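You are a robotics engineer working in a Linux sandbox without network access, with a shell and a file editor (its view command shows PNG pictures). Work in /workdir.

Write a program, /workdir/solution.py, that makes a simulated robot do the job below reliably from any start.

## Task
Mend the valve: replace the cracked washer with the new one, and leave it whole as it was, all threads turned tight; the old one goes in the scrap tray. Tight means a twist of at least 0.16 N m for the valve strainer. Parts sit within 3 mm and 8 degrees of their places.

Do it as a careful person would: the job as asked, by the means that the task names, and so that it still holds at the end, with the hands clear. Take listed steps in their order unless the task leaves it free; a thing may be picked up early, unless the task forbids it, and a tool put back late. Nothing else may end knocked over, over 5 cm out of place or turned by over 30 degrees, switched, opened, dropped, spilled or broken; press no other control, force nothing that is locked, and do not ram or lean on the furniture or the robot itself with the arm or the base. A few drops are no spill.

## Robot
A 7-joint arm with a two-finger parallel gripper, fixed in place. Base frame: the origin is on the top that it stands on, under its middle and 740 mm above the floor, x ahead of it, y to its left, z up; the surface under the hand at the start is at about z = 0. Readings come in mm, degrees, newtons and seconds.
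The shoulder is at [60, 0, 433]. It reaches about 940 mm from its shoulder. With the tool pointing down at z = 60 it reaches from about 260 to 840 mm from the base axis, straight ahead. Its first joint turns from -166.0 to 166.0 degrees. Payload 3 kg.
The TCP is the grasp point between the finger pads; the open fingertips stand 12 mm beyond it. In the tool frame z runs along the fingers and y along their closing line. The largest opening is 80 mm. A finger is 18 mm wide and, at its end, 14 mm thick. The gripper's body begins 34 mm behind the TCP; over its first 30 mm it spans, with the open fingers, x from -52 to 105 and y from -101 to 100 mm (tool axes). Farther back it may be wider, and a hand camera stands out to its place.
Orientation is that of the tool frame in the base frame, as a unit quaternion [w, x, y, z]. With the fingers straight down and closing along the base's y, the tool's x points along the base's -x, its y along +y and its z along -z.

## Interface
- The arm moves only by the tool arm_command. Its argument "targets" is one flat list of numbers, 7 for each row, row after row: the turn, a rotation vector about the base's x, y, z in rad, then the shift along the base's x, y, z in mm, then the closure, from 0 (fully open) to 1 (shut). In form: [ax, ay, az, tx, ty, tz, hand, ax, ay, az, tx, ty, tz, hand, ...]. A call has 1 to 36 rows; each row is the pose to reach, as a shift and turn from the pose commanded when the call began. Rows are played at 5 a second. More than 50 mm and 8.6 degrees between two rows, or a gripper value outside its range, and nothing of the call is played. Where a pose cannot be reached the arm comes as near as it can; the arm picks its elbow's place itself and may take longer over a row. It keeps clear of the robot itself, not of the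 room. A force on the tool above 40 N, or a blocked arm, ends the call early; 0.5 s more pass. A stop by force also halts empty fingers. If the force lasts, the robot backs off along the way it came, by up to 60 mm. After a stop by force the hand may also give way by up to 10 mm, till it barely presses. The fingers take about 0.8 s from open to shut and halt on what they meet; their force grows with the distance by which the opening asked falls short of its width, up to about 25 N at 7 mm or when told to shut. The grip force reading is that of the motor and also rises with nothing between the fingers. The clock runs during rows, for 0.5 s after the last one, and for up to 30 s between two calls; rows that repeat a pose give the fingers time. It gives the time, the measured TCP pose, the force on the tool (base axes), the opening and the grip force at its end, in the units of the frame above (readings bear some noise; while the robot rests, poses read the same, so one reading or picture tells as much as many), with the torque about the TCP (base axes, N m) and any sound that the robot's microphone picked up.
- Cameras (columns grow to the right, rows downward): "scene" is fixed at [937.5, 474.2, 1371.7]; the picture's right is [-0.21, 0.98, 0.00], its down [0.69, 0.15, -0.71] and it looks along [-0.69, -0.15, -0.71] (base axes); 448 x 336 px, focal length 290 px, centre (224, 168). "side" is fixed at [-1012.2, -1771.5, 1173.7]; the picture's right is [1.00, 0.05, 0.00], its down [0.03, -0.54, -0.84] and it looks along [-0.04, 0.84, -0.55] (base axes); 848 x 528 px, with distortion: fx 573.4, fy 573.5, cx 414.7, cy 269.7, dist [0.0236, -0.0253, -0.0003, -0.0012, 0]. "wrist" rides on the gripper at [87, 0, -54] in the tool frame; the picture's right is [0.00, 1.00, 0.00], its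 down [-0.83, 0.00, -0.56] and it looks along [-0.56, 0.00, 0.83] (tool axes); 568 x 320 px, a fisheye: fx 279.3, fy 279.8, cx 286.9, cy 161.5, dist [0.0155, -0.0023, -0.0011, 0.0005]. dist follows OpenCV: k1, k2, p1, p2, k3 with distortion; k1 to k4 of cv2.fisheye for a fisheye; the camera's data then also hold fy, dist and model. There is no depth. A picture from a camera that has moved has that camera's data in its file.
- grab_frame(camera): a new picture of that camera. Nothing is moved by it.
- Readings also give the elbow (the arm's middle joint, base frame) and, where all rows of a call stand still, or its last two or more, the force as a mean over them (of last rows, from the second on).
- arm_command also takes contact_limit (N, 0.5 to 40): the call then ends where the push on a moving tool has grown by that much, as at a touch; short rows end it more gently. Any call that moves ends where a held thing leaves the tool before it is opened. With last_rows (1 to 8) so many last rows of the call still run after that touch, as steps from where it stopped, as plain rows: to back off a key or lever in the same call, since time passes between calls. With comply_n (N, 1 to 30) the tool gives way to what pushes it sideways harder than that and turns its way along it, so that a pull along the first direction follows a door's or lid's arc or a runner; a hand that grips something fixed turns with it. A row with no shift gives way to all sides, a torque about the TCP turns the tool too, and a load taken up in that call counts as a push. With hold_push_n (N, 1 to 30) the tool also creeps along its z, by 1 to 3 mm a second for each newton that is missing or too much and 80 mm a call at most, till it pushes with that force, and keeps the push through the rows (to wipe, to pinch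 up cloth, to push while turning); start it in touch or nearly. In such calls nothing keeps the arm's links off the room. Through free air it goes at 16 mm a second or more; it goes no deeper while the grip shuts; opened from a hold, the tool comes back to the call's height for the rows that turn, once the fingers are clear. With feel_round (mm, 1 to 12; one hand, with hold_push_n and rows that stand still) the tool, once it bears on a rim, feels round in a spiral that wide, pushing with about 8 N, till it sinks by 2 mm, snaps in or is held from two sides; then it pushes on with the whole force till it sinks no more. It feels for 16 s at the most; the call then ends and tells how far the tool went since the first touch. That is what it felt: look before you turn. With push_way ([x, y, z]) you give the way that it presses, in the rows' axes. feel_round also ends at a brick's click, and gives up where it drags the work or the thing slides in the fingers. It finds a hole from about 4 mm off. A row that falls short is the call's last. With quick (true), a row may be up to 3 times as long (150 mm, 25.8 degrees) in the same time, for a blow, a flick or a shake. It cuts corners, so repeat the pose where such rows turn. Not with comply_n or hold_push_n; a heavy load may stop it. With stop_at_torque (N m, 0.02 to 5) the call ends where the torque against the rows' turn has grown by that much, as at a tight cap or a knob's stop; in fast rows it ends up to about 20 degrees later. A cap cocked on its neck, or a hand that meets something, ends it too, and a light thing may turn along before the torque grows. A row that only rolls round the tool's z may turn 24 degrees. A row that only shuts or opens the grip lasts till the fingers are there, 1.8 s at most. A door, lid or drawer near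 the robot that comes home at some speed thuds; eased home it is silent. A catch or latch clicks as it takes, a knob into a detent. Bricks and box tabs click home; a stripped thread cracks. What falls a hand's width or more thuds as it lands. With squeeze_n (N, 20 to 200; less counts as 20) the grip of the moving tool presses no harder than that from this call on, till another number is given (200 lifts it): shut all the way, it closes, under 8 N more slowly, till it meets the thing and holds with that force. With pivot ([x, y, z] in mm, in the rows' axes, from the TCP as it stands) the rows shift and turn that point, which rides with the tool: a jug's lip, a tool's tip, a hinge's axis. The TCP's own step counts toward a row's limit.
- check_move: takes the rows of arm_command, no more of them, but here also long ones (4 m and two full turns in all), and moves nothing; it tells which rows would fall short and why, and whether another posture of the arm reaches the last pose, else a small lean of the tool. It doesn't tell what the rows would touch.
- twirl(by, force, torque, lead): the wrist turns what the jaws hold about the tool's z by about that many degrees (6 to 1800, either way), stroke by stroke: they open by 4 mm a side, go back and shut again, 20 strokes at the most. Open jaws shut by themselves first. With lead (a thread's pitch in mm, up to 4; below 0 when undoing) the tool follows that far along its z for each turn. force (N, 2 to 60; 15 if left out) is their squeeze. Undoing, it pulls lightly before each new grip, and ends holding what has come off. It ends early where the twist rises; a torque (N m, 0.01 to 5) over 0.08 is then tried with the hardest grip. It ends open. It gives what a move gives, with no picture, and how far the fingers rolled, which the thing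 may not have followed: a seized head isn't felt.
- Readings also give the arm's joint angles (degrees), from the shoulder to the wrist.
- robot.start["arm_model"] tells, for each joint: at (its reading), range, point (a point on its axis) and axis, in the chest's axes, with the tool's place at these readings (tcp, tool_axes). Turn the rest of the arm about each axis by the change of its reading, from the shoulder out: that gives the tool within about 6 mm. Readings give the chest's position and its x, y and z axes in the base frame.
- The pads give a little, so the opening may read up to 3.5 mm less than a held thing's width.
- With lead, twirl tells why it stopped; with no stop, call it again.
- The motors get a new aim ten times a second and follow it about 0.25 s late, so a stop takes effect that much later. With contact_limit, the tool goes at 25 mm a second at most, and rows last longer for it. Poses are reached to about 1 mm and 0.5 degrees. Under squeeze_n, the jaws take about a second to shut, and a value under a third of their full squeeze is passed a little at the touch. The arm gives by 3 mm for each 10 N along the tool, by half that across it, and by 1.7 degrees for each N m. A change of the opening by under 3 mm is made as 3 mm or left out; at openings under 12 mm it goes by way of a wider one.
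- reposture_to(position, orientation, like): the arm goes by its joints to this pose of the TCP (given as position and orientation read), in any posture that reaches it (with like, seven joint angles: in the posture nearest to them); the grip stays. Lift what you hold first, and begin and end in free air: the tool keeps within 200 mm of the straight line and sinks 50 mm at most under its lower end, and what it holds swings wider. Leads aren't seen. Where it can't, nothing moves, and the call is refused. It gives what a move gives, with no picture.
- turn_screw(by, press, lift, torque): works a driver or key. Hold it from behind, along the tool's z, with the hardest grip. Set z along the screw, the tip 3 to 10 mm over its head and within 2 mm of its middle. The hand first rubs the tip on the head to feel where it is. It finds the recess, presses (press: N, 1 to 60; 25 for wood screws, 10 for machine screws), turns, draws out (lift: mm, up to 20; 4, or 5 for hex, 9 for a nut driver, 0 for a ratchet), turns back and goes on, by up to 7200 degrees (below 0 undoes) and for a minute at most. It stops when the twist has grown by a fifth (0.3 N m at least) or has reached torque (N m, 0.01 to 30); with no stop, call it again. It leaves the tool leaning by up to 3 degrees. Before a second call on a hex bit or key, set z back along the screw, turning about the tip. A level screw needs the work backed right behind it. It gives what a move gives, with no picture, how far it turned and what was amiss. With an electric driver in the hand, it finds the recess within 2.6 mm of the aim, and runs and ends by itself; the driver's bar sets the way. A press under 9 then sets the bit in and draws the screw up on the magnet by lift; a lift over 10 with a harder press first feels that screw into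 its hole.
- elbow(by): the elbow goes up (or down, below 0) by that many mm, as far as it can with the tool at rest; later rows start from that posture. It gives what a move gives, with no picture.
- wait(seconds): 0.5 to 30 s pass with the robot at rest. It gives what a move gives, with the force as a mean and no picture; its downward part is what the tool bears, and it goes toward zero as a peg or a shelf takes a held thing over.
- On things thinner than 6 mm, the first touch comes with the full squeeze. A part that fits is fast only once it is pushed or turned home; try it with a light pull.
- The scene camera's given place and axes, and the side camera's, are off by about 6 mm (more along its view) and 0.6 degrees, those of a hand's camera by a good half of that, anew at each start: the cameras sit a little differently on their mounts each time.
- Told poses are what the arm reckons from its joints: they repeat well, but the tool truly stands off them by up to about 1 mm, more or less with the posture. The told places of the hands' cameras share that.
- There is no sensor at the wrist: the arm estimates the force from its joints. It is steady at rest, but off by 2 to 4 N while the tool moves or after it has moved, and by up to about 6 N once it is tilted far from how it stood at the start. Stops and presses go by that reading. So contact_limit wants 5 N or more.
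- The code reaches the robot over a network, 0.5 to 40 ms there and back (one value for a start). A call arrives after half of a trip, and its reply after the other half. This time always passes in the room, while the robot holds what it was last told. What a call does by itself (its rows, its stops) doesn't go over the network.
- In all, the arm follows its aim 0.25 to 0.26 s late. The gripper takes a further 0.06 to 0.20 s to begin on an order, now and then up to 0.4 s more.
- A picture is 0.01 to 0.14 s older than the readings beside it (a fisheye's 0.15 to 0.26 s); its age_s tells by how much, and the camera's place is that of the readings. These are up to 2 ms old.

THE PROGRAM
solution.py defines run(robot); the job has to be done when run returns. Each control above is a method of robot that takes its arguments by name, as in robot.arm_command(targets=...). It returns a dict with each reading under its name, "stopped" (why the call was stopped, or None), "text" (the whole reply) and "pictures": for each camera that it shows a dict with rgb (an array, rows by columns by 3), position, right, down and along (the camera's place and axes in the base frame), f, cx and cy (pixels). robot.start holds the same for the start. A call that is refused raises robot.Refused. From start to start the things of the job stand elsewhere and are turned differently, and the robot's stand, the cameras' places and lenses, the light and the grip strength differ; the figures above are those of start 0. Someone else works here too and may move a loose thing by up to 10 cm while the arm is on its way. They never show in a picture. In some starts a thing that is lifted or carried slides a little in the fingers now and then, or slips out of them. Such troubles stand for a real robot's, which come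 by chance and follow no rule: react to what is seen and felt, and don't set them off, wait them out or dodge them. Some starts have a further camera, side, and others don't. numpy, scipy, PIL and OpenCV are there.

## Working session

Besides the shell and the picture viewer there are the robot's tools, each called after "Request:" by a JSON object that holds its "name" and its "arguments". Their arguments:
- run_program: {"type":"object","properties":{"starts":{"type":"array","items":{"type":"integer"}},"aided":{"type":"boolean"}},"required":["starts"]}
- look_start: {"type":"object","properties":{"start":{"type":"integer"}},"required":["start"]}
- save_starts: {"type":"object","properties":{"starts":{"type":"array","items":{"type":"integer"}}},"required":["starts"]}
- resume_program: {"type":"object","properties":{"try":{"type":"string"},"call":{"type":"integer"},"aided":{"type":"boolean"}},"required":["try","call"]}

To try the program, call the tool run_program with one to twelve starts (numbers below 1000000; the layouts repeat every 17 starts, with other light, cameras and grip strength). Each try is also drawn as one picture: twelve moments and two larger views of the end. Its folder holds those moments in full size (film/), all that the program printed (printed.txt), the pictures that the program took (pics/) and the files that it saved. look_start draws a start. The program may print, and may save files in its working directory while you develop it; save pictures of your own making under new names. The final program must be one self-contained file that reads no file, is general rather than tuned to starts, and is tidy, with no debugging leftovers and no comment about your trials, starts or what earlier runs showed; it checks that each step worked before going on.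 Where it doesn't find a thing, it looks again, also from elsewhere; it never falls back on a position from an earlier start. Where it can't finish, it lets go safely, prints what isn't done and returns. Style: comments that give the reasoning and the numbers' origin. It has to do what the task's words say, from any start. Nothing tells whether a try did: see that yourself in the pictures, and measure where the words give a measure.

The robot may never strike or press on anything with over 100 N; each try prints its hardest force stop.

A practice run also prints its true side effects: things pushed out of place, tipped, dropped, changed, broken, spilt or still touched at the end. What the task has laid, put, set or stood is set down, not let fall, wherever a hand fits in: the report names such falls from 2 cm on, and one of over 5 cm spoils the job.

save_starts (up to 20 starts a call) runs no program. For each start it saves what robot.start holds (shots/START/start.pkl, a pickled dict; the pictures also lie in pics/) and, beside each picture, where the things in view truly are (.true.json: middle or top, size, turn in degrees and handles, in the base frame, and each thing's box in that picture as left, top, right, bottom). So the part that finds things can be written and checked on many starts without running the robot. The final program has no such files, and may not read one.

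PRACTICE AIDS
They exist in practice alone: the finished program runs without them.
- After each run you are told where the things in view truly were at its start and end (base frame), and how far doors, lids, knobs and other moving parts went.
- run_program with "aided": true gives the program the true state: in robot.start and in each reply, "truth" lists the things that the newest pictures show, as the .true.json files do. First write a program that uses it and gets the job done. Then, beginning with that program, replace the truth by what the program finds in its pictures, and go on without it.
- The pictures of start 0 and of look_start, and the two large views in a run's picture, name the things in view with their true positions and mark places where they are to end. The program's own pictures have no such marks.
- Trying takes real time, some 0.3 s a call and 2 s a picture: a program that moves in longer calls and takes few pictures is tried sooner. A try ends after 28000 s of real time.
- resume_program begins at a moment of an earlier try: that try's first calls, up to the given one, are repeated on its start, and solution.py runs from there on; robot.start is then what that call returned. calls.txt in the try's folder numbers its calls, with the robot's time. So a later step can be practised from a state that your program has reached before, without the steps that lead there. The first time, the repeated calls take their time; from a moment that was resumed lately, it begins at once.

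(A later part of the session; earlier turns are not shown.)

```bash
cd /workdir && wc -l src/* && cat src/a_vision.py src/b_things.py
```

```text
  232 src/a_vision.py
  128 src/b_things.py
  202 src/c_hand.py
  454 src/d_job.py
   20 src/z_dev.py
 1036 total
from dataclasses import dataclass
from itertools import product

import cv2
import numpy as np
from scipy.spatial.distance import cdist
from scipy.spatial.transform import Rotation

UP = np.array([0.0, 0.0, 1.0])


def heading(degrees):
    return np.array([np.cos(np.radians(degrees)), np.sin(np.radians(degrees)), 0.0])


def at(point, z):
    return np.array([point[0], point[1], z], float)


def unit(vectors):
    return vectors / (np.linalg.norm(vectors, axis=-1, keepdims=True) + 1e-12)


def frames(poses):
    """Rotation matrices of poses. A pose is [x, y, z, rotation vector]."""
    return Rotation.from_rotvec(np.array(poses)[..., 3:]).as_matrix()


def pose_at(point, yaw=0.0):
    return np.r_[point, np.radians(yaw) * UP]


def nudged(pose, change):
    """The pose shifted and turned (about its own origin) in the outer axes."""
    turn = Rotation.from_rotvec(change[3:]) * Rotation.from_rotvec(pose[3:])
    return np.r_[pose[:3] + change[:3], turn.as_rotvec()]


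class Shape:
    """Cylinders (radius, bottom, top) round the z axis, on an optional box (x, y, height)."""

    def __init__(self, cylinders=(), box=None):
        self.cylinders, self.box = list(cylinders), box
        self.height = max([top for _, _, top in cylinders] + ([box[2]] if box else []))
        self.size = box[0] if box else max(self.height, 2 * max(cylinders)[0])

    def middle(self, poses):
        return poses[..., :3] + self.height / 2 * frames(poses)[..., 2]

    def depth(self, tilt):
        """How far the lowest point lies under the origin when the axis leans by tilt degrees."""
        sine, cosine = abs(np.sin(np.radians(tilt))), np.cos(np.radians(tilt))
        return max(radius * sine - z * cosine for radius, *ends in self.cylinders for z in ends)

    def edges(self, eyes, spacing):
        """Points on the edges, their tangents and which of them each eye (n x 3) sees."""
        points, tangents = [], []

        def add(point, tangent):
            parts = np.broadcast_arrays(eyes[:, :1], *point, *tangent)
            points.append(np.stack(parts[1:4], -1))
            tangents.append(np.stack(parts[4:], -1))

        def spread(length):
            count = max(1, round(length / spacing))
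            return (np.arange(count) + 0.5) / count

        bearing = np.arctan2(eyes[:, 1:2], eyes[:, :1])
        distance = np.hypot(eyes[:, 1:2], eyes[:, :1])
        for radius, bottom, top in self.cylinders:
            angle = bearing + 2 * np.pi * spread(max(2 * np.pi * radius, 8 * spacing))
            for z in {bottom, top}:
                add((radius * np.cos(angle), radius * np.sin(angle), z), (-np.sin(angle), np.cos(angle), 0))
            for side in (-1, 1) if top > bottom else ():
                angle = bearing + side * np.arccos(radius / np.maximum(distance, radius))
                z = bottom + (top - bottom) * spread(top - bottom)
                add((radius * np.cos(angle), radius * np.sin(angle), z), (0, 0, 1))
        if self.box:
            # A box is dark all over, so only its outline shows: the foot of a side that
            # faces the eye, the top of one that doesn't. The rounded corners are left out.
            for x, y in ((1, 0), (-1, 0), (0, 1), (0, -1)):
                out, length = self.box[abs(y)] / 2, self.box[abs(x)] - 20
                along = length * (spread(length) - 0.5)
                z = np.where(eyes[:, :1] * x + eyes[:, 1:2] * y > out, 0, self.box[2])
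                add((x * out + y * along, y * out + x * along, z), (y, x, 0))
        points, tangents = np.concatenate(points, 1), np.concatenate(tangents, 1)
        return points, tangents, ~self.hides(points, eyes[:, None])

    def hides(self, points, eyes, margin=-0.15):
        """Whether the cylinders, grown by the margin, lie between the points and the eyes."""
        ray = eyes - points
        rise = np.where(np.abs(ray[..., 2]) < 1e-6, 1e-6, ray[..., 2])
        nearest = -(points[..., :2] * ray[..., :2]).sum(-1) / ((ray[..., :2] ** 2).sum(-1) + 1e-9)
        hidden = np.zeros(nearest.shape, bool)
        for radius, bottom, top in self.cylinders:
            if top > bottom:
                a, b = (bottom - margin - points[..., 2]) / rise, (top + margin - points[..., 2]) / rise
                enter, leave = np.maximum(np.minimum(a, b), 0), np.maximum(a, b)
                closest = points[..., :2] + np.clip(nearest, enter, leave)[..., None] * ray[..., :2]
                hidden |= (leave > enter) & ((closest ** 2).sum(-1) < (radius + margin) ** 2)
        return hidden


class View:
    """A picture of the wrist camera, with the hand's state when it was taken."""

    def __init__(self, picture, tcp, turn, gap, mount_error):
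        self.picture, self.tcp, self.turn, self.gap = picture, tcp, turn, gap
        self.rgb = picture["rgb"].astype(np.float32)
        self.smooth = cv2.GaussianBlur(self.rgb, (0, 0), 0.8)
        gx, gy = (cv2.Sobel(self.smooth, cv2.CV_32F, *order, scale=1 / 8) for order in ((1, 0), (0, 1)))
        # Edge direction as a doubled angle, so that either contrast counts. Its length
        # nears 1 well above the grain, whatever the light.
        self.floor = 1.5 + 0.02 * self.smooth.mean(-1)
        energy = (gx * gx + gy * gy).sum(-1)
        self.fine = np.dstack([(gx * gx - gy * gy).sum(-1), 2 * (gx * gy).sum(-1)])
        self.fine /= (energy + 3 * self.floor ** 2)[..., None]
        self.coarse = cv2.GaussianBlur(self.fine, (0, 0), 1.2)
        self.load = None
        self.mount(mount_error)

    def mount(self, error):
        """Corrects the told camera pose by a shift and a turn in the camera's own axes."""
        told = np.array([self.picture[key] for key in ("right", "down", "along")], float).T
        self.eye = self.picture["position"] + told @ error[:3]
        self.axes = told @ frames(error)

    def project(self, points):
        """Pixels of base-frame points, by OpenCV's fisheye model."""
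        lens, local = self.picture, (points - self.eye) @ self.axes
        off_axis = np.hypot(local[..., 0], local[..., 1]) + 1e-9
        angle = np.arctan2(off_axis, local[..., 2])
        bent = angle * np.polyval([*lens["dist"][::-1], 1], angle * angle)
        return local[..., :2] * (bent / off_axis)[..., None] * (lens["f"], lens["fy"]) + (lens["cx"], lens["cy"])

    def rays(self, pixels):
        lens = self.picture
        matrix = np.array([[lens["f"], 0, lens["cx"]], [0, lens["fy"], lens["cy"]], [0, 0, 1]])
        flat = cv2.fisheye.undistortPoints(np.array(pixels, float)[None], matrix, np.array(lens["dist"], float))[0]
        return unit(np.c_[flat, np.ones(len(flat))] @ self.axes.T)

    def shows(self, points, pixels):
        """Whether points are in the picture and behind neither a finger nor the held part."""
        height, width = self.rgb.shape[:2]
        seen = (np.abs(pixels - (width / 2, height / 2)) < (width / 2 - 12, height / 2 - 3)).all(-1)
        local, eye = (points - self.tcp) @ self.turn, (self.eye - self.tcp) @ self.turn
        for face in (9, -9):
            share = (eye[0] - face) / np.maximum(eye[0] - local[..., 0], 1e-6)
            y = np.abs(eye[1] + share * (local[..., 1] - eye[1])) - self.gap / 2
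            z = eye[2] + share * (local[..., 2] - eye[2])
            seen &= ~((share < 1) & (z < 13) & (y > -0.5) & (y < 16 + np.maximum(-z - 4, 0)))
        if self.load:
            shape, pose = self.load
            seen &= ~shape.hides((points - pose[:3]) @ frames(pose), (self.eye - pose[:3]) @ frames(pose), 2)
        return seen

    def outline(self, shape, poses, spacing):
        """For n poses: the shape's edge points, their pixels, normals there and visibility."""
        turns, origins = frames(poses), poses[:, None, :3]
        local, tangents, seen = shape.edges(((self.eye - origins) @ turns)[:, 0], spacing)
        points = origins + local @ turns.transpose(0, 2, 1)
        pixels = self.project(points)
        along = unit(self.project(points + 0.1 * tangents @ turns.transpose(0, 2, 1)) - pixels)
        return local, pixels, along[..., ::-1] * (1, -1), seen & self.shows(points, pixels)


def sample(image, pixels):
    """Bilinear values of an image at any array of pixels (remap wants them in short rows)."""
    count, channels = pixels.size // 2, image.shape[2:]
    rows = np.resize(pixels.astype(np.float32), (count // 1024 + 1, 1024, 2))
    values = cv2.remap(image, rows, None, cv2.INTER_LINEAR, borderMode=cv2.BORDER_REPLICATE)
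    return values.reshape(-1, *channels)[:count].reshape(pixels.shape[:-1] + channels)


def match(view, shape, poses, shifts=np.zeros((1, 3)), coarse=False):
    """How well the picture's edges run along the shape's, from 0 (chance) to 1.

    Gives n x m scores for n poses, each moved by m shifts so small that the outline keeps its form.
    """
    spacing = shape.size / 8 if coarse else shape.size / 24
    _, pixels, normals, seen = view.outline(shape, poses, spacing)
    middles = shape.middle(poses)[:, None]
    pixels = pixels[:, None] + (view.project(middles + shifts) - view.project(middles))[:, :, None]
    found = sample(view.coarse if coarse else view.fine, pixels)
    x, y = np.moveaxis(normals * seen[..., None], -1, 0)
    agreement = np.einsum("nmki,nki->nm", found, np.stack([x * x - y * y, 2 * x * y], -1))
    # A shape that is mostly hidden must not win by the few points that are left.
    return agreement / np.maximum(seen.sum(1), 0.35 * seen.shape[1])[:, None]


def edge_pixels(view, pixels, normals, window):
    """The strongest near edge along each normal, to a fraction of a pixel, and its weight."""
    steps = np.arange(-window - 1, window + 1.01, 0.5)
    profile = sample(view.smooth, pixels[:, None] + steps[:, None] * normals[:, None])
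    slope = np.linalg.norm(profile[:, 2:] - profile[:, :-2], axis=-1)
    before, here, after, steps = slope[:, :-2], slope[:, 1:-1], slope[:, 2:], steps[2:-2]
    clear = here ** 2 / (here ** 2 + 12 * sample(view.floor, pixels[:, None]) ** 2)
    clear *= (here >= before) & (here > after)
    best = (np.arange(len(pixels)), np.argmax(clear * here ** 0.5 * np.exp(-(steps / window) ** 2), 1))
    bend = np.maximum(2 * here[best] - before[best] - after[best], 1e-6)
    offset = steps[best[1]] + np.clip(0.25 * (after[best] - before[best]) / bend, -0.25, 0.25)
    return pixels + offset[:, None] * normals, clear[best]


def edge_misses(view, shape, pose, window):
    """Pairs the shape's edges with the picture's; gives the weighted misses as a function of pose."""
    local, pixels, normals, seen = (part[0] for part in view.outline(shape, pose[None], min(shape.size / 24, 2.5)))
    if not seen.any():
        return lambda pose: np.zeros(0)
    local, pixels, normals = local[seen], pixels[seen], normals[seen]
    found, weight = edge_pixels(view, pixels, normals, window)
    weight = np.sqrt(weight) / (1 + ((found - pixels) ** 2).sum(1) / (0.5 * window) ** 2)
    return lambda pose: weight * ((view.project(pose[:3] + local @ frames(pose).T) - found) * normals).sum(1)


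def improve(misses, values, spreads):
    """One Gauss-Newton step on the misses, each value held to 0 by its spread (0: fixed)."""
    now, free = misses(values), np.flatnonzero(spreads)
    slopes = np.array([(misses(values + 1e-3 * np.diag(spreads)[i]) - now) / 1e-3 for i in free]).T
    step = np.linalg.solve(slopes.T @ slopes + np.eye(len(free)), slopes.T @ now + values[free] / spreads[free])
    values = values.copy()
    values[free] -= step * spreads[free]
    return values


def refine(view, shape, pose, spreads, windows):
    """Fits a pose to the picture's edges, which are sought in ever narrower windows (px)."""
    change = np.zeros(6)
    for window in windows:
        misses = edge_misses(view, shape, nudged(pose, change), window)
        change = improve(lambda tried: misses(nudged(pose, tried)), change, np.array(spreads, float))
    return nudged(pose, change)


# ---------------------------------------------------------------------------------------------
# The things. Sizes in mm, measured by fitting these outlines to close-up pictures.

PLATE = (119.4, 99.1, 18.7)
BODY = Shape([(30, 18.7, 46), (26, 46, 57.7), (22, 57.7, 70)])
STEM_TOP = 124.5
WASHER = Shape([(16.5, 0, 9), (4, 0, 0), (4, 9, 9)])
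POPPET = Shape([(17.5, 0, 3.9), (8.5, 3.9, 15.9), (4, 0, 0), (4, 15.9, 15.9)])
SPRING = Shape([(6.5, 1, 24), (4.7, 1, 1), (4.7, 24, 24)])
STRAINER = Shape([(25.8, 0, 13.2), (25.2, 13.2, 70.2), (22, 73.2, 73.2), (23, 0, 0)])


@dataclass(eq=False)
class Thing:
    name: str
    shape: Shape
    tint: str
    least_match: float
    floor: float = 0.0  # height of the surface that it offers to a part
    tilts: tuple = (0,)  # angles of its axis to the vertical at which it can rest
    seat: float = 0.0  # height of its foot in the whole valve
    hold: float = 0.0  # height over its foot at which the pads press ...
    width: float = 0.0  # ... its width there ...
    ledge: float = 0.0  # ... and the height that the fingertips must stay above
    pose: np.ndarray = None  # where it was last seen or left

    @property
    def tilt(self):
        return np.degrees(np.arccos(np.clip(frames(self.pose)[2, 2], -1, 1)))


def valve_shape(stack):
    """What shows of the valve with these parts on it."""
    cylinders = []
    for part in stack:
        if part.shape is STRAINER:
            return Shape([(r, part.seat + low, part.seat + high) for r, low, high in STRAINER.cylinders], PLATE)
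        cylinders += [(r, part.seat + low, part.seat + high) for r, low, high in part.shape.cylinders if high > low]
    cylinders = cylinders or [(16, 75.6, 75.6)]
    return Shape(cylinders + [(3.5, 75.6, STEM_TOP - 1), (2.6, STEM_TOP, STEM_TOP)], PLATE)


def square_grid(reach, step):
    steps = step * np.arange(-round(reach / step), round(reach / step) + 1)
    return np.array([(x, y, 0) for x in steps for y in steps])


def tint(view, shape, pose):
    """The colour just inside a shape's outline, by name."""
    _, pixels, _, seen = view.outline(shape, pose[None], shape.size / 24)
    if not seen.any():
        return "none"
    middle = view.project(shape.middle(pose))
    inside, outside = (np.median(sample(view.smooth, middle + share * (pixels[seen] - middle)), 0) + 3
                       for share in (0.75, 1.25))
    red, green, blue = inside
    if red > 1.6 * green:
        return "red"
    if red > 1.7 * blue:
        return "brass"
    if blue > 1.6 * red:
        return "blue"
    return "dark" if not shape.cylinders and green < 0.7 * outside[1] else "grey"


def candidates(view, shape, tilts, places, cell, count):
    """The best distinct poses of a shape that rests near one of the places, a cell apart."""
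    shifts, scores, poses = square_grid(0.4 * cell, 0.2 * cell), [], []
    for tilt in tilts if len(places) else ():
        for yaw in range(0, 180, 8) if shape.box else range(0, 360, 12) if tilt % 180 else (0,):
            turn = Rotation.from_euler("ZY", [yaw, tilt], degrees=True).as_rotvec()
            tried = np.c_[places + (shape.depth(tilt) if tilt else 0) * UP, np.tile(turn, (len(places), 1))]
            score = match(view, shape, tried, shifts, coarse=True)
            tried[:, :3] += shifts[score.argmax(1)]
            scores.extend(score.max(1))
            poses.extend(tried)
    best = []
    for index in np.argsort(scores)[::-1][:400]:
        if len(best) < count and all(np.linalg.norm(poses[index][:3] - pose[:3]) > shape.size / 6 for pose in best):
            best.append(poses[index])
    return best


def settle(view, shape, pose):
    """The exact pose near a rough one, and its match."""
    pixel = np.linalg.norm(view.eye - pose[:3]) / view.picture["f"]
    shifts = square_grid(4 * pixel, pixel)
    pose = nudged(pose, np.r_[shifts[match(view, shape, pose[None], shifts).argmax()], 0, 0, 0])
    if shape.box:
        pose = refine(view, shape, pose, [3, 3, 1, 0, 0, 0.1], (6, 5, 4, 3, 2, 1.5))
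    else:
        pose = refine(view, shape, pose, [2, 2, 0.5, 0.01, 0.01, 0.1], (3, 2, 1.5, 1.5))
    return match(view, shape, pose[None]).item(), pose


def calibrate(views, shape, poses):
    """The camera's mount error and the shape's one pose that suit all the views at once."""
    spreads = np.array([5, 5, 0, 0, 0, 0.1, 3, 3, 4, 0.006, 0.006, 0.006])
    values, first = np.zeros(12), poses[0] * [1, 1, 0, 0, 0, 1]

    def misses(values):
        for view in views:
            view.mount(values[6:])
        return 3 * np.concatenate([part(nudged(first, values[:6])) for part in parts])

    # The plate looks the same after half a turn; all views must count its sides alike.
    poses = [nudged(pose, pose_at(0 * UP, 180 * (frames(pose)[:, 0] @ frames(first)[:, 0] < 0))) for pose in poses]
    for window in (4, 4, 3, 2, 1.5, 1.5):
        parts = [edge_misses(view, shape, pose, window) for view, pose in zip(views, poses)]
        values = improve(misses, improve(misses, values, spreads), spreads)
        misses(values)
        poses = [nudged(first, values[:6])] * len(views)
    return values[6:], poses[0]


def standing_points(first, second):
    """Points above the table, from corners that are tracked between two neighbouring views."""
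    grey = [cv2.createCLAHE(2, (4, 4)).apply(view.smooth.mean(-1).astype(np.uint8)) for view in (first, second)]
    corners = cv2.goodFeaturesToTrack(grey[0], 2500, 0.001, 4)
    tracked = cv2.calcOpticalFlowPyrLK(grey[0], grey[1], corners, None, winSize=(15, 15), maxLevel=4)[0]
    back = cv2.calcOpticalFlowPyrLK(grey[1], grey[0], tracked, None, winSize=(15, 15), maxLevel=4)[0]
    a, b, base = first.rays(corners[:, 0]), second.rays(tracked[:, 0]), second.eye - first.eye
    across = np.cross(a, b)
    points = first.eye + a * ((np.cross(base, b) * across).sum(1) / ((across ** 2).sum(1) + 1e-12))[:, None]
    sound = (np.abs(back - corners).max((1, 2)) < 0.5) & (np.abs(unit(across) @ base) < 1)
    return points[sound & (points[:, 2] > 20) & (points[:, 2] < first.tcp[2] - 80)]
```

```bash
cd /workdir && cat src/c_hand.py src/z_dev.py
```

```text
# ---------------------------------------------------------------------------------------------
# The hand. Its attitude is (twist, pitch, roll) in degrees. The twist is the way that the camera
# looks, counted from straight away from the robot; a positive pitch raises the camera's side.

SHOULDER = np.array([60.0, 0.0, 433.0])
FINGERS_DOWN = np.diag([-1.0, 1.0, -1.0])
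TWISTS = range(-100, 191, 10)  # the last joint allows -119 to 209


class Mishap(Exception):
    """A step went wrong in a way that another look and another try may mend."""


def azimuth(point):
    return np.degrees(np.arctan2(point[1] - SHOULDER[1], point[0] - SHOULDER[0]))


def apart(a, b):
    """Level distance."""
    return np.linalg.norm(a[..., :2] - b[..., :2], axis=-1)


def wrist(tcp, turn):
    """The wrist joint: by the arm's model 207 mm behind the TCP and 88 mm toward the robot."""
    out, along = heading(azimuth(tcp)), turn[:, 2]
    return tcp - 207 * along - 88 * unit(out - along * (out @ along))


def orientation(tcp, attitude):
    """The tool's axes for an attitude, leaning as much as the arm needs close to its base."""
    twist, pitch, roll = attitude
    asked = Rotation.from_euler("ZYX", [azimuth(tcp) + twist, pitch, roll], degrees=True).as_matrix() @ FINGERS_DOWN
    out = heading(azimuth(tcp))
    for lean in np.radians(range(45)):
        turn = Rotation.from_rotvec(lean * np.cross(UP, out)).as_matrix() @ asked
        # The arm's links are 327 and 393 mm long. The elbow's limit keeps the wrist 222 mm from
        # the shoulder, and the wrist's lets the tool bend 20 degrees outward from the forearm.
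        line = wrist(tcp, turn) - SHOULDER
        span = np.linalg.norm(line)
        bend = np.arccos(min((393 ** 2 + span ** 2 - 327 ** 2) / (2 * 393 * span), 1))
        forearm = np.arctan2(line[2], line @ out) - bend
        if span > 222 and np.arctan2(turn[2, 2], turn[:, 2] @ out) - forearm < np.radians(20):
            break
    return turn


def crowding(points, tcp, turn, gap):
    """By how many mm in all the points come too near the fingers, the gripper and the wrist."""
    local = (points - tcp) @ turn
    local[:, 1] = np.abs(local[:, 1])
    boxes = (((-9, gap / 2, -34), (9, gap / 2 + 14, 12), 2),  # a finger
             ((-11, gap / 2, -34), (11, gap / 2 + 28, -8), 2),  # its wider root
             ((-52, 0, -130), (52, 101, -34), 12),  # the gripper's body
             ((0, 0, -130), (110, 55, -34), 12),  # the camera
             ((-55, 0, -260), (55, 55, -130), 20))  # the arm's last link
    total = max(0, 90 - np.linalg.norm(points - wrist(tcp, turn), axis=1).min())
    for low, high, margin in boxes:
        total += max(0, margin - np.maximum(low - local, local - high).max(1).min()) * 12 / margin
    return total


class Hand:
    def __init__(self, robot):
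        self.robot, self.mount_error, self.closure = robot, np.zeros(6), 0.0
        self.part = None  # what it holds ...
        self.width = self.grasp = None  # ... how wide that is, and its pose in the tool frame
        self.read(robot.start)
        # Rows count from the commanded pose, which the readings miss by up to a millimetre.
        self.aim, self.aimed_turn = self.tcp, self.turn
        self.attitude = (self.coordinates()[3], 0, 0)

    def read(self, reply):
        self.tcp, self.gap = np.array(reply["position"], float), reply["finger_gap"]
        self.turn = Rotation.from_quat(np.roll(reply["orientation"], -1)).as_matrix()
        log_reply(reply)  #dev
        return reply

    def check_grip(self):
        if self.part:
            self.part.pose = self.held_pose()
            # The pads and the rubber washer give by up to a seventh of a part's width.
            if not 0.75 * self.width < self.gap < self.width + 3:
                name, self.part = self.part.name, None
                raise Mishap(f"the {name} isn't in the fingers")

    def coordinates(self):
        yaw, pitch, roll = Rotation.from_matrix(self.aimed_turn @ FINGERS_DOWN).as_euler("ZYX", degrees=True)
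        twist = (yaw - azimuth(self.aim) + 135) % 360 - 135
        return np.array([apart(self.aim, SHOULDER), azimuth(self.aim), self.aim[2], twist, pitch, roll])

    def path(self, tcp, attitude, step, swing):
        """Poses on an arc round the robot's base, at most step mm and swing degrees apart."""
        start, end, count = self.coordinates(), np.r_[apart(tcp, SHOULDER), azimuth(tcp), tcp[2], attitude], 1
        while True:
            between = np.linspace(start, end, count + 1)
            points = [at(SHOULDER + row[0] * heading(row[1]), row[2]) for row in between]
            turns = Rotation.from_matrix([orientation(point, row[3:]) for point, row in zip(points, between)])
            excess = max(np.linalg.norm(np.diff(points, axis=0), axis=1).max() / step,
                         np.degrees((turns[1:] * turns[:-1].inv()).magnitude().max()) / swing)
            if excess <= 1:
                return list(zip(points, turns.as_matrix()))[1:]
            count = int(count * excess) + 1

    def play(self, path, **limits):
        """One call along the poses; tells whether it ran to its end."""
        rows = [(*Rotation.from_matrix(turn @ self.aimed_turn.T).as_rotvec(), *(point - self.aim), self.closure)
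                for point, turn in path]
        reply = self.read(self.robot.arm_command(targets=np.ravel(rows).tolist(), **limits))
        arrived = not reply["stopped"] and "out of reach" not in reply["text"]
        if arrived:
            self.aim, self.aimed_turn = path[-1]
        elif "row's line" in reply["text"]:
            way = unit(path[-1][0] - self.aim)
            self.aim = self.aim + way * ((self.tcp - self.aim) @ way)
            self.aimed_turn = min(path, key=lambda pose: np.linalg.norm(pose[0] - self.tcp))[1]
        else:
            self.aim, self.aimed_turn = self.tcp, self.turn
        self.check_grip()
        return arrived

    def try_move(self, tcp, attitude=None, step=35, swing=7, **limits):
        self.attitude = self.attitude if attitude is None else attitude
        log("move", tcp, np.array(self.attitude), limits or "")  #dev
        path = self.path(tcp, self.attitude, step, swing)
        return all(self.play(path[first:first + 36], **limits) for first in range(0, len(path), 36))

    def move(self, tcp, attitude=None, **options):
        if not self.try_move(tcp, attitude, **options):
            raise Mishap("the arm was stopped on its way")

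    def feel_to(self, z, step=3, force=6):
        """A gentle move straight up or down; tells whether the way was free.

        The force reading is off by up to 4 N, so a stop counts only if a second try gains nothing.
        """
        for _ in range(6):
            before = self.tcp
            if self.try_move(at(self.aim, z), step=step, contact_limit=force):
                return True
            if abs(self.tcp[2] - before[2]) < 1:
                break
        return False

    def open(self, gap):
        self.part, self.closure = None, 1 - gap / 80
        log("open", gap)  #dev
        self.play([(self.aim, self.aimed_turn)] * 2)

    def grip(self, part, width):
        self.open(0)
        self.part, self.width = part, width
        self.note_grasp(part.pose)
        self.grasp[1] -= part.shape.middle(self.grasp)[1]  # the fingers centre it
        self.check_grip()

    def twirl(self, **settings):
        reply = self.read(self.robot.twirl(**settings))
        self.aim, self.aimed_turn = self.tcp, self.turn
        return reply

    def note_grasp(self, pose):
        self.grasp = np.r_[(pose[:3] - self.tcp) @ self.turn, Rotation.from_matrix(self.turn.T @ frames(pose)).as_rotvec()]

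    def held_pose(self):
        return np.r_[self.tcp + self.turn @ self.grasp[:3], Rotation.from_matrix(self.turn @ frames(self.grasp)).as_rotvec()]

    def look(self):
        """A picture at rest (it is up to 0.26 s old), in which a held part is measured anew."""
        self.read(self.robot.wait(seconds=0.5))
        self.check_grip()
        # After stops the commanded pose is only reckoned; readings in free air pull it right again.
        drift = self.tcp - self.aim
        self.aim = self.aim + drift * (0.2 if np.linalg.norm(drift) < 1.3 else 1)
        picture = self.robot.grab_frame(camera="wrist")["pictures"]["wrist"]
        view = View(picture, self.tcp, self.turn, self.gap, self.mount_error)
        log_view(view, drift)  #dev
        if self.part:
            self.measure_grasp(view)
            view.load = self.part.shape, self.held_pose()
        return view

    def measure_grasp(self, view):
        """The part may have slid between the pads or swung about their closing line."""
        shape, pose = self.part.shape, self.held_pose()
        arm = pose[:3] - shape.middle(pose)
        changes = np.array(list(product(range(-24, 25, 3), (-3, -1.5, 0, 1.5, 3))))
        swings = np.radians(changes[:, :1]) * self.turn[:, 1]
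        shifts = np.cross(swings, arm) + changes[:, 1:] * self.turn[:, 0]
        poses = np.array([nudged(pose, change) for change in np.c_[shifts, swings]])
        slides = np.array(list(product([0], (-0.5, 0, 0.5), np.arange(-8, 12, 0.4))))
        # Of poses that look alike, the least change is the likeliest.
        scores = match(view, shape, poses, slides @ self.turn.T)
        scores -= (np.abs(changes) @ (0.012, 0.015))[:, None] + 0.01 * np.abs(slides[:, 2])
        change, slide = np.unravel_index(scores.argmax(), scores.shape)
        pose = nudged(poses[change], pose_at(self.turn @ slides[slide]))
        pose = refine(view, shape, pose, [1, 1, 1, 0.02, 0.02, 0.02], (3, 2, 2, 1.5, 1.5))
        score = match(view, shape, pose[None]).item()
        log_fit(view, "held " + self.part.name, shape, pose, score, (pose - self.held_pose())[:3] @ self.turn, changes[change])  #dev
        if score > 0.4:
            self.note_grasp(pose)


import pickle, time, os
np.set_printoptions(precision=2, suppress=True, linewidth=200)
_log = open('log.txt', 'a'); _n = [0]; _t = [0]
def log(*a, loud=False):
    print(*[round(float(x), 2) if isinstance(x, float) else x for x in a], file=_log, flush=True)
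    if loud: print(_t[0], *a)
def log_reply(r):
    _t[0] = r['time']
    extra = [l[:170] for l in r['text'].split('\n') if l.split(':')[0] not in ('time','position','orientation','ft_force','torque','finger_gap','grip_force','joint angles','elbow','chest position','chest axes',"joints allow a turn about the tool's z of",'mean force','stops so far')]
    log('   t', r['time'], 'p', r['position'], 'F', r['ft_force'], 'Tz', r['torque'][2], 'gap', r['finger_gap'], 'j', np.round(r['joint angles']).astype(int), extra or '')
def log_view(v, drift):
    v.n = _n[0]; _n[0] += 1; log('LOOK', v.n, 'cpu', time.process_time(), 'drift', drift)
    pickle.dump((v.picture, v.tcp, v.turn, v.gap, v.eye, v.axes), open(f'view_{v.n:03d}.pkl', 'wb'))
def log_fit(v, name, shape, pose, score, *more):
    log('FIT', v.n, name, float(score), pose[:3], 'tilt', float(np.degrees(np.arccos(min(1, frames(pose)[2, 2])))), *more)
    with open('fits.pkl', 'ab') as f: pickle.dump((v.n, name, shape.cylinders, shape.box, pose, score), f)
def log_map(job):
    pickle.dump((job.clutter, [s.pose for s in job.stands], job.hand.mount_error), open('map.pkl', 'wb'))
```

```bash
cd /workdir && sed -n 1,330p src/d_job.py
```

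```text
# ---------------------------------------------------------------------------------------------
# The job.

CLEAR = 148  # what travels at this height passes over the valve, the tallest thing of the job
PITCHES = (-20, 50)  # beyond these the gripper's body meets the table before the fingers do


class CannotFinish(Exception):
    pass


def upright_angles(axis):
    """The pitch and roll that stand an axis, given in the tool frame, upright."""
    return np.degrees(np.arctan2(axis[0], -axis[2])), np.degrees(np.arcsin(axis[1]))


class Job:
    def __init__(self, robot):
        self.hand = Hand(robot)
        self.old_washer = Thing("cracked washer", WASHER, "grey", 0.5, tilts=(0, 90), seat=75.6, hold=6.5, width=33, ledge=4.4)
        self.new_washer = Thing("new washer", WASHER, "red", 0.5, tilts=(0, 90), seat=75.6, hold=6, width=33, ledge=3)
        self.poppet = Thing("poppet", POPPET, "brass", 0.5, tilts=(0, 127, 180), seat=84.7, hold=12.5, width=17, ledge=5.6)
        self.spring = Thing("spring", SPRING, "grey", 0.42, tilts=(0, 90), seat=100.6, hold=18, width=14, ledge=6)
        self.strainer = Thing("strainer", STRAINER, "grey", 0.5, tilts=(0, 90, 180), seat=57.7, hold=55, width=52)
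        self.stack = [self.old_washer, self.poppet, self.spring, self.strainer]
        self.parts = [*self.stack, self.new_washer]
        self.valve = Thing("valve", valve_shape(self.stack), "any", 0.55, floor=PLATE[2])
        self.dish = Thing("dish", Shape(box=(140, 130, 10)), "blue", 0.75, floor=4)
        self.tray = Thing("scrap tray", Shape(box=(110, 110, 25)), "dark", 0.65, floor=4)
        self.stands = [self.valve, self.dish, self.tray]
        self.clutter = np.zeros((0, 3))  # points on other things, and where the table isn't bare

    # What is where.

    def floor(self, points):
        """The height at which a part would rest at each of the points."""
        heights = np.zeros(len(points))
        for stand in self.stands:
            local = (points - stand.pose[:3]) @ frames(stand.pose)
            heights[(np.abs(local[:, :2]) < np.array(stand.shape.box[:2]) / 2).all(1)] = stand.floor
        return heights

    def obstacles(self, *left_out):
        """Points on everything that the hand must not touch."""
        shapes = [(thing.shape, thing.pose) for thing in self.stands + self.parts
                  if thing.pose is not None and thing not in (*left_out, *self.stack)]
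        if self.valve not in left_out:
            shapes.append((BODY, self.valve.pose))
        points = [self.clutter]
        for shape, pose in shapes:
            outline = shape.edges(1000 * UP[None], 4)[0][0]
            if not shape.cylinders:
                outline = np.r_[outline, outline * (0.92, 0.92, 1)]  # a rim's inner edge
            points.append(pose[:3] + outline @ frames(pose).T)
        return np.concatenate(points)

    def restack(self, part, on_valve):
        self.stack = [other for other in self.stack if other is not part] + [part] * on_valve
        self.valve.shape = valve_shape(self.stack)

    def find(self, thing, view, centre, reach, rejected=()):
        """Seeks a thing within reach of a point; notes its pose and tells whether it was found."""
        cell = 12 * np.linalg.norm(view.eye - centre) / view.picture["f"]
        places = at(centre, 0) + square_grid(reach, cell)
        if thing in self.parts:
            places[:, 2] = self.floor(places)
        places = places[view.shows(places, view.project(places))]
        rough = candidates(view, thing.shape, thing.tilts, places, cell, 4 + int(reach / 20))
        if thing in self.parts and apart(self.valve.pose, centre) < reach:
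            column = self.valve.pose[:3] + np.arange(thing.seat, thing.seat + 16)[:, None] * UP
            rough += [pose_at(column[0]), *candidates(view, thing.shape, (0,), column, 2, 1)]
        for score, pose in sorted((settle(view, thing.shape, pose) for pose in rough), key=lambda fit: -fit[0]):
            taken = [*rejected, self.valve.pose] if thing is self.tray else rejected
            log_fit(view, thing.name, thing.shape, pose, score, tint(view, thing.shape, pose), pose[:3] - centre)  #dev
            if score < thing.least_match:
                break
            if thing.tint in ("any", tint(view, thing.shape, pose)) and all(apart(pose, other) > thing.shape.size / 2 for other in taken):
                thing.pose = pose
                return True
        return False

    def survey(self):
        """Finds the valve, calibrates the camera on it and maps what stands around it."""
        hand = self.hand
        hand.open(80)
        # The hand may start over the leaflet, which is 265 mm high.
        hand.move(at(hand.aim, 430))
        first = np.clip(azimuth(hand.aim), -75, 75)
        for turned in (0, -40, 40, -80, 80, -120, 120, -160, 160, -20, 20, 0):
            if abs(first + turned) < 116:
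                hand.move(at(SHOULDER + 370 * heading(first + turned), 450), (0, 12, 0))
                if self.find(self.valve, hand.look(), at(SHOULDER + 480 * heading(first + turned), 0), 350):
                    if self.study_surroundings():
                        return
        raise CannotFinish("the valve, its dish and the scrap tray weren't all found")

    def study_surroundings(self):
        hand, valve = self.hand, self.valve
        pairs, views, poses = [], [], []
        for twist in (-70, 50, 170):
            pairs.append([])
            for side in (-90, 90):
                hand.move(at(valve.pose[:3] + 22 * heading(azimuth(valve.pose) + twist + side), 420), (twist, 8, 0))
                pairs[-1].append(hand.look())
        for twist, height in ((170, 320), (170, 200), (50, 200), (-70, 200), (30, 160)):
            hand.move(at(valve.pose, height), (twist, 0, 0))
            views.append(hand.look())
            if not self.find(valve, views[-1], valve.pose[:3], 30):
                break
            poses.append(valve.pose)
        else:
            error, valve.pose = calibrate(views, valve.shape, poses)
            scores = [match(view, valve.shape, valve.pose[None]).item() for view in views]
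            log("calibrated", error[:3], np.degrees(error[3:]), valve.pose, np.array(scores))  #dev
            if min(scores) > valve.least_match:
                hand.mount_error = error
                if self.map_table(pairs):
                    return True
        hand.move(at(hand.aim, 430))
        return False

    def map_table(self, pairs):
        views, centre = sum(pairs, []), self.valve.pose[:3]
        for view in views:
            view.mount(self.hand.mount_error)
        standing = np.concatenate([standing_points(*pair) for pair in pairs])
        for stand in (self.dish, self.tray):
            # Pictures on the leaflet look alike, but don't keep their place from view to view.
            poses = np.array([stand.pose for view in views[::2] if self.find(stand, view, centre, 330)])
            if not len(poses):
                return False
            stand.pose = poses[np.argmax(sum(match(view, stand.shape, poses, coarse=True) for view in views))]
        for stand in self.stands:
            standing = standing[(apart(standing, stand.pose) > 0.7 * stand.shape.size) | (standing[:, 2] > stand.shape.height + 20)]
        standing = standing[(cdist(standing, standing) < 20).sum(1) > 3]  # lone points are mistracked
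        # The table is bare where it has the hue that is commonest round the valve. Shadows change
        # the hue little and take up to two thirds of the light.
        cells = centre + square_grid(360, 15)
        seen = np.array([view.shows(cells, view.project(cells)) for view in views])
        colours = np.log([sample(view.smooth, view.project(cells)) + 3 for view in views])
        colours -= np.median(colours[seen & (apart(cells, centre) < 250)], 0)
        bare = seen & (np.ptp(colours, axis=-1) < 0.28) & (colours.mean(-1) > -1.1)
        self.clutter = np.r_[standing, cells[bare.sum(0) <= 0.5 * seen.sum(0)]]
        log_map(self)  #dev
        self.new_washer.pose = pose_at(self.dish.pose[:3] + self.dish.floor * UP)
        return True

    def locate(self, thing):
        """Ends with the hand over the thing and its pose fresh from a close picture."""
        last, rejected = thing.pose, []
        lookouts = [(0, 240, twist) for twist in (30, 170, -70)] + [(60, 170, twist) for twist in (-70, 0, 90, 180)]
        lookouts += [(0, 380, twist) for twist in (170, 50, -70)]
        if self.inspect(thing):
            return
        for back, height, twist in lookouts:
            self.travel(at(last[:3] - back * heading(azimuth(last) + twist), height), (twist, 10, 0))
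            view = self.hand.look()
            for stand in self.stands:
                if stand is not thing:
                    self.find(stand, view, stand.pose[:3], 110)
            if self.find(thing, view, last[:3], height, rejected):
                if self.inspect(thing):
                    return
                rejected.append(thing.pose)
        raise CannotFinish(f"the {thing.name} wasn't found")

    def inspect(self, thing):
        """Looks closely at where a thing is thought to be; tells whether it is there."""
        hand, valve = self.hand, self.valve
        if thing in self.stands:
            self.hover(thing.pose[:3], CLEAR if thing is valve else 90)
            return self.find(thing, hand.look(), thing.pose[:3], 12)
        if thing in self.stack:
            thing.pose = pose_at(valve.pose[:3] + thing.seat * UP)
        _, attitude, _, _ = self.plan_grasp(thing)
        middle = thing.shape.middle(thing.pose)
        near_valve = apart(middle, valve.pose) < 130
        self.travel(at(middle, CLEAR + 12 if near_valve else middle[2] + thing.shape.size / 2 + 45), (attitude[0], 0, 0))
        view = hand.look()
        if near_valve:
            self.find(valve, view, valve.pose[:3], 12)
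        if not self.find(thing, view, thing.pose[:3], 0.5 * thing.shape.size):
            return False
        self.restack(thing, self.on_valve(thing))
        return True

    def on_valve(self, part):
        return bool(apart(part.pose, self.valve.pose) < 8 and part.pose[2] > part.seat - 3)

    # Moving things.

    def travel(self, tcp, attitude):
        """Goes there directly if it is close by, else over the top of everything."""
        hand = self.hand
        if apart(tcp, hand.aim) > 10 or np.abs(np.subtract(attitude, hand.attitude)).max() > 12:
            hanging = hand.part.shape.size if hand.part else 0
            height = max(CLEAR + max(12, hanging - 15), hand.aim[2], tcp[2])
            if height > hand.aim[2] + 5:
                hand.move(at(hand.aim, height))
            if height > tcp[2] + 5:
                hand.move(at(tcp, height), attitude)
        hand.move(tcp, attitude)

    def plan_grasp(self, part):
        """The TCP, attitude and width of the best grasp, and whether it is good enough to fit the part.

        A lying part is taken with the hand leaning, so that leaning the other way stands it up.
        """
        points = self.obstacles(part, *[self.valve] * self.on_valve(part))
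        axis, height, lying = frames(part.pose)[:, 2], part.shape.height, part.tilt > 30
        ledge = part.pose[2] - part.shape.depth(part.tilt) + 2 if lying else part.pose[2] + part.ledge
        points = points[points[:, 2] > ledge - 1]
        hold, width = (height - part.hold, 2 * part.shape.cylinders[0][0]) if part.tilt > 110 else (part.hold, part.width)
        ways = [(part.pose[:3] + hold * axis, axis)]
        if lying and 180 not in part.tilts:
            ways.append((part.pose[:3] + (height - hold) * axis, -axis))
        plans = []
        for (contact, up), twist, pitch in product(ways, TWISTS, (0, -10, -20, 20, 40) if lying else (0, -10, -20, 20)):
            turn = orientation(contact, (twist, pitch, 0))
            sag = 9 * abs(turn[2, 0]) + (width / 2 + 19) * abs(turn[2, 1])
            standing, skew = upright_angles(up @ turn)
            for shallow in (0, 4):
                short = max(0, 12 + (contact[2] - ledge - sag) / turn[2, 2])
                tcp = contact - short * turn[:, 2] + shallow * UP
                cost = (crowding(points, tcp, turn, width + 10) + 2 * abs(skew) + 3 * shallow + 0.3 * abs(pitch)
                        + 0.6 * abs(standing - np.clip(standing, *PITCHES)) + 0.02 * abs(twist - 30))
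                plans.append((cost, tcp, (twist, pitch, 0), width, not shallow and abs(standing) < 15))
        best = min(plans, key=lambda plan: plan[0])
        log("plan", part.name, *best)  #dev
        return best[1:]

    def carrying(self, point, twist):
        """The TCP and attitude that stand the held part on a point, as upright as the hand can."""
        hand = self.hand
        pitch, roll = upright_angles(frames(hand.grasp)[:, 2])
        attitude = (twist, np.clip(pitch, *PITCHES), np.clip(roll, -8, 8) if abs(pitch) < 20 else 0)
        turn = orientation(point, attitude)
        tilt = np.degrees(np.arccos(min((turn @ frames(hand.grasp))[2, 2], 1)))
        return point + (hand.part.shape.depth(tilt) if tilt > 3 else 0) * UP - turn @ hand.grasp[:3], attitude

    def hover(self, point, height):
        """Brings the held part or the fingertips over a point, turned so as to have room there."""
        points = self.obstacles(self.hand.part, *[self.valve] * bool(apart(point, self.valve.pose) < 8))
        points = points[points[:, 2] > point[2] + 5]

        def pose(z, twist):
            return self.carrying(at(point, z), twist) if self.hand.part else (at(point, z + 12), (twist, 0, 0))

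        def cost(twist):
            tcp, attitude = pose(max(point[2], height - 90), twist)
            return crowding(points, tcp, orientation(tcp, attitude), self.hand.gap + 10) + 0.02 * abs(twist - 30)

        self.travel(*pose(height, min(TWISTS, key=cost)))

    def pick(self, part):
        """Takes up a part that has just been located; tells whether the grasp is a good one."""
        hand = self.hand
        tcp, attitude, width, good = self.plan_grasp(part)
        hand.open(width + 10)
        self.travel(at(tcp, max(tcp[2] + 30, hand.aim[2])), attitude)
        if not hand.feel_to(tcp[2], step=4, force=8) and hand.aim[2] > tcp[2] + 2:
            raise Mishap(f"the way down to the {part.name} is blocked")
        if part is self.strainer and part in self.stack:
            self.unscrew()
        else:
            hand.grip(part, width)
        if 180 not in part.tilts and abs(upright_angles(frames(hand.grasp)[:, 2])[0] - 15) > 90:
            # A washer or a spring is the same either way up: count the nearer end as its top.
            hand.grasp = nudged(hand.grasp, np.r_[part.shape.height * frames(hand.grasp)[:, 2], np.pi * frames(hand.grasp)[:, 0]])
        lift = CLEAR - part.pose[2] if part in self.stack else 20
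        self.restack(part, False)
        # The valve weighs 22 N: a part that jams on the stem must not lift it.
        if not hand.feel_to(hand.aim[2] + lift, step=5, force=10):
            hand.open(width + 10)
            raise Mishap(f"the {part.name} is stuck")
        return good

    def free_spot(self, part):
        """A place on the bare table near the valve where the hand can work on every thing."""
        spots = at(self.valve.pose, 0) + square_grid(300, 15)
        spots = spots[np.abs(apart(spots, SHOULDER) - 470) < 130]
        points = self.obstacles(part)
        # The gripper's body reaches out 110 mm, from 45 mm over the table on.
        tall = (points[:, 2] > 40) | ((part.shape.height > 40) & (points[:, 2] > 5))
        lack = (np.where(tall, 125, 60) - cdist(spots[:, :2], points[:, :2])).max(1)
        return spots[np.argmin(5 * np.maximum(lack, 0) + apart(spots, self.valve.pose))]

    def set_down(self, spot):
        hand, part = self.hand, self.hand.part
        self.hover(spot, spot[2] + 28)
        hand.look()
        hand.move(*self.carrying(spot + 15 * UP, hand.attitude[0]))
        tcp, _ = self.carrying(spot - 0.5 * UP, hand.attitude[0])
        if not hand.feel_to(tcp[2]) and hand.aim[2] > tcp[2] + 4:
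            self.clutter = np.r_[self.clutter, [spot]]
            raise Mishap(f"something lies where the {part.name} was to stand")
        hand.open(hand.width + 12)
        hand.move(hand.aim + 35 * UP, step=15)

    def park(self, part):
        self.set_down(self.free_spot(part))

    def scrap(self, part):
        self.locate(self.tray)
        self.set_down(at(self.tray.pose, self.tray.floor))

    def fit(self, part):
        """Threads the held part over the stem and leaves it on its seat."""
        hand = self.hand
        # The holes leave 0.75 mm of play. The pictures are least sure along the camera's view.
        for ahead, aside in ((0, 0), (0, 0), (0.9, 0), (-0.9, 0), (0, 0.9), (0, -0.9), (1.8, 0), (-1.8, 0)):
            self.locate(self.valve)
            axis = self.valve.pose[:3] + hand.turn @ (ahead, aside, 0)
            twist = hand.attitude[0]
            over, attitude = self.carrying(axis + (STEM_TOP + 3) * UP, twist)
            hand.move(over, attitude, step=5)
            seated = over - (STEM_TOP + 3 - part.seat) * UP
            if part is self.strainer:
                # Its thread takes it 6 mm over its seat; off centre it stands on the neck, 12 mm over.
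                hand.feel_to(seated[2] + 5)
                if hand.aim[2] < seated[2] + 8.5:
                    self.screw(seated)
                    break
            elif hand.feel_to(over[2] - 9, step=1.5, force=5):
                # With the TCP 34 mm under the stem's top the palm would meet it.
                lowest = max(seated[2] + 0.3, axis[2] + STEM_TOP - 32.5)
                hand.feel_to(lowest, force=8)
                hand.open(hand.width + 12)
```

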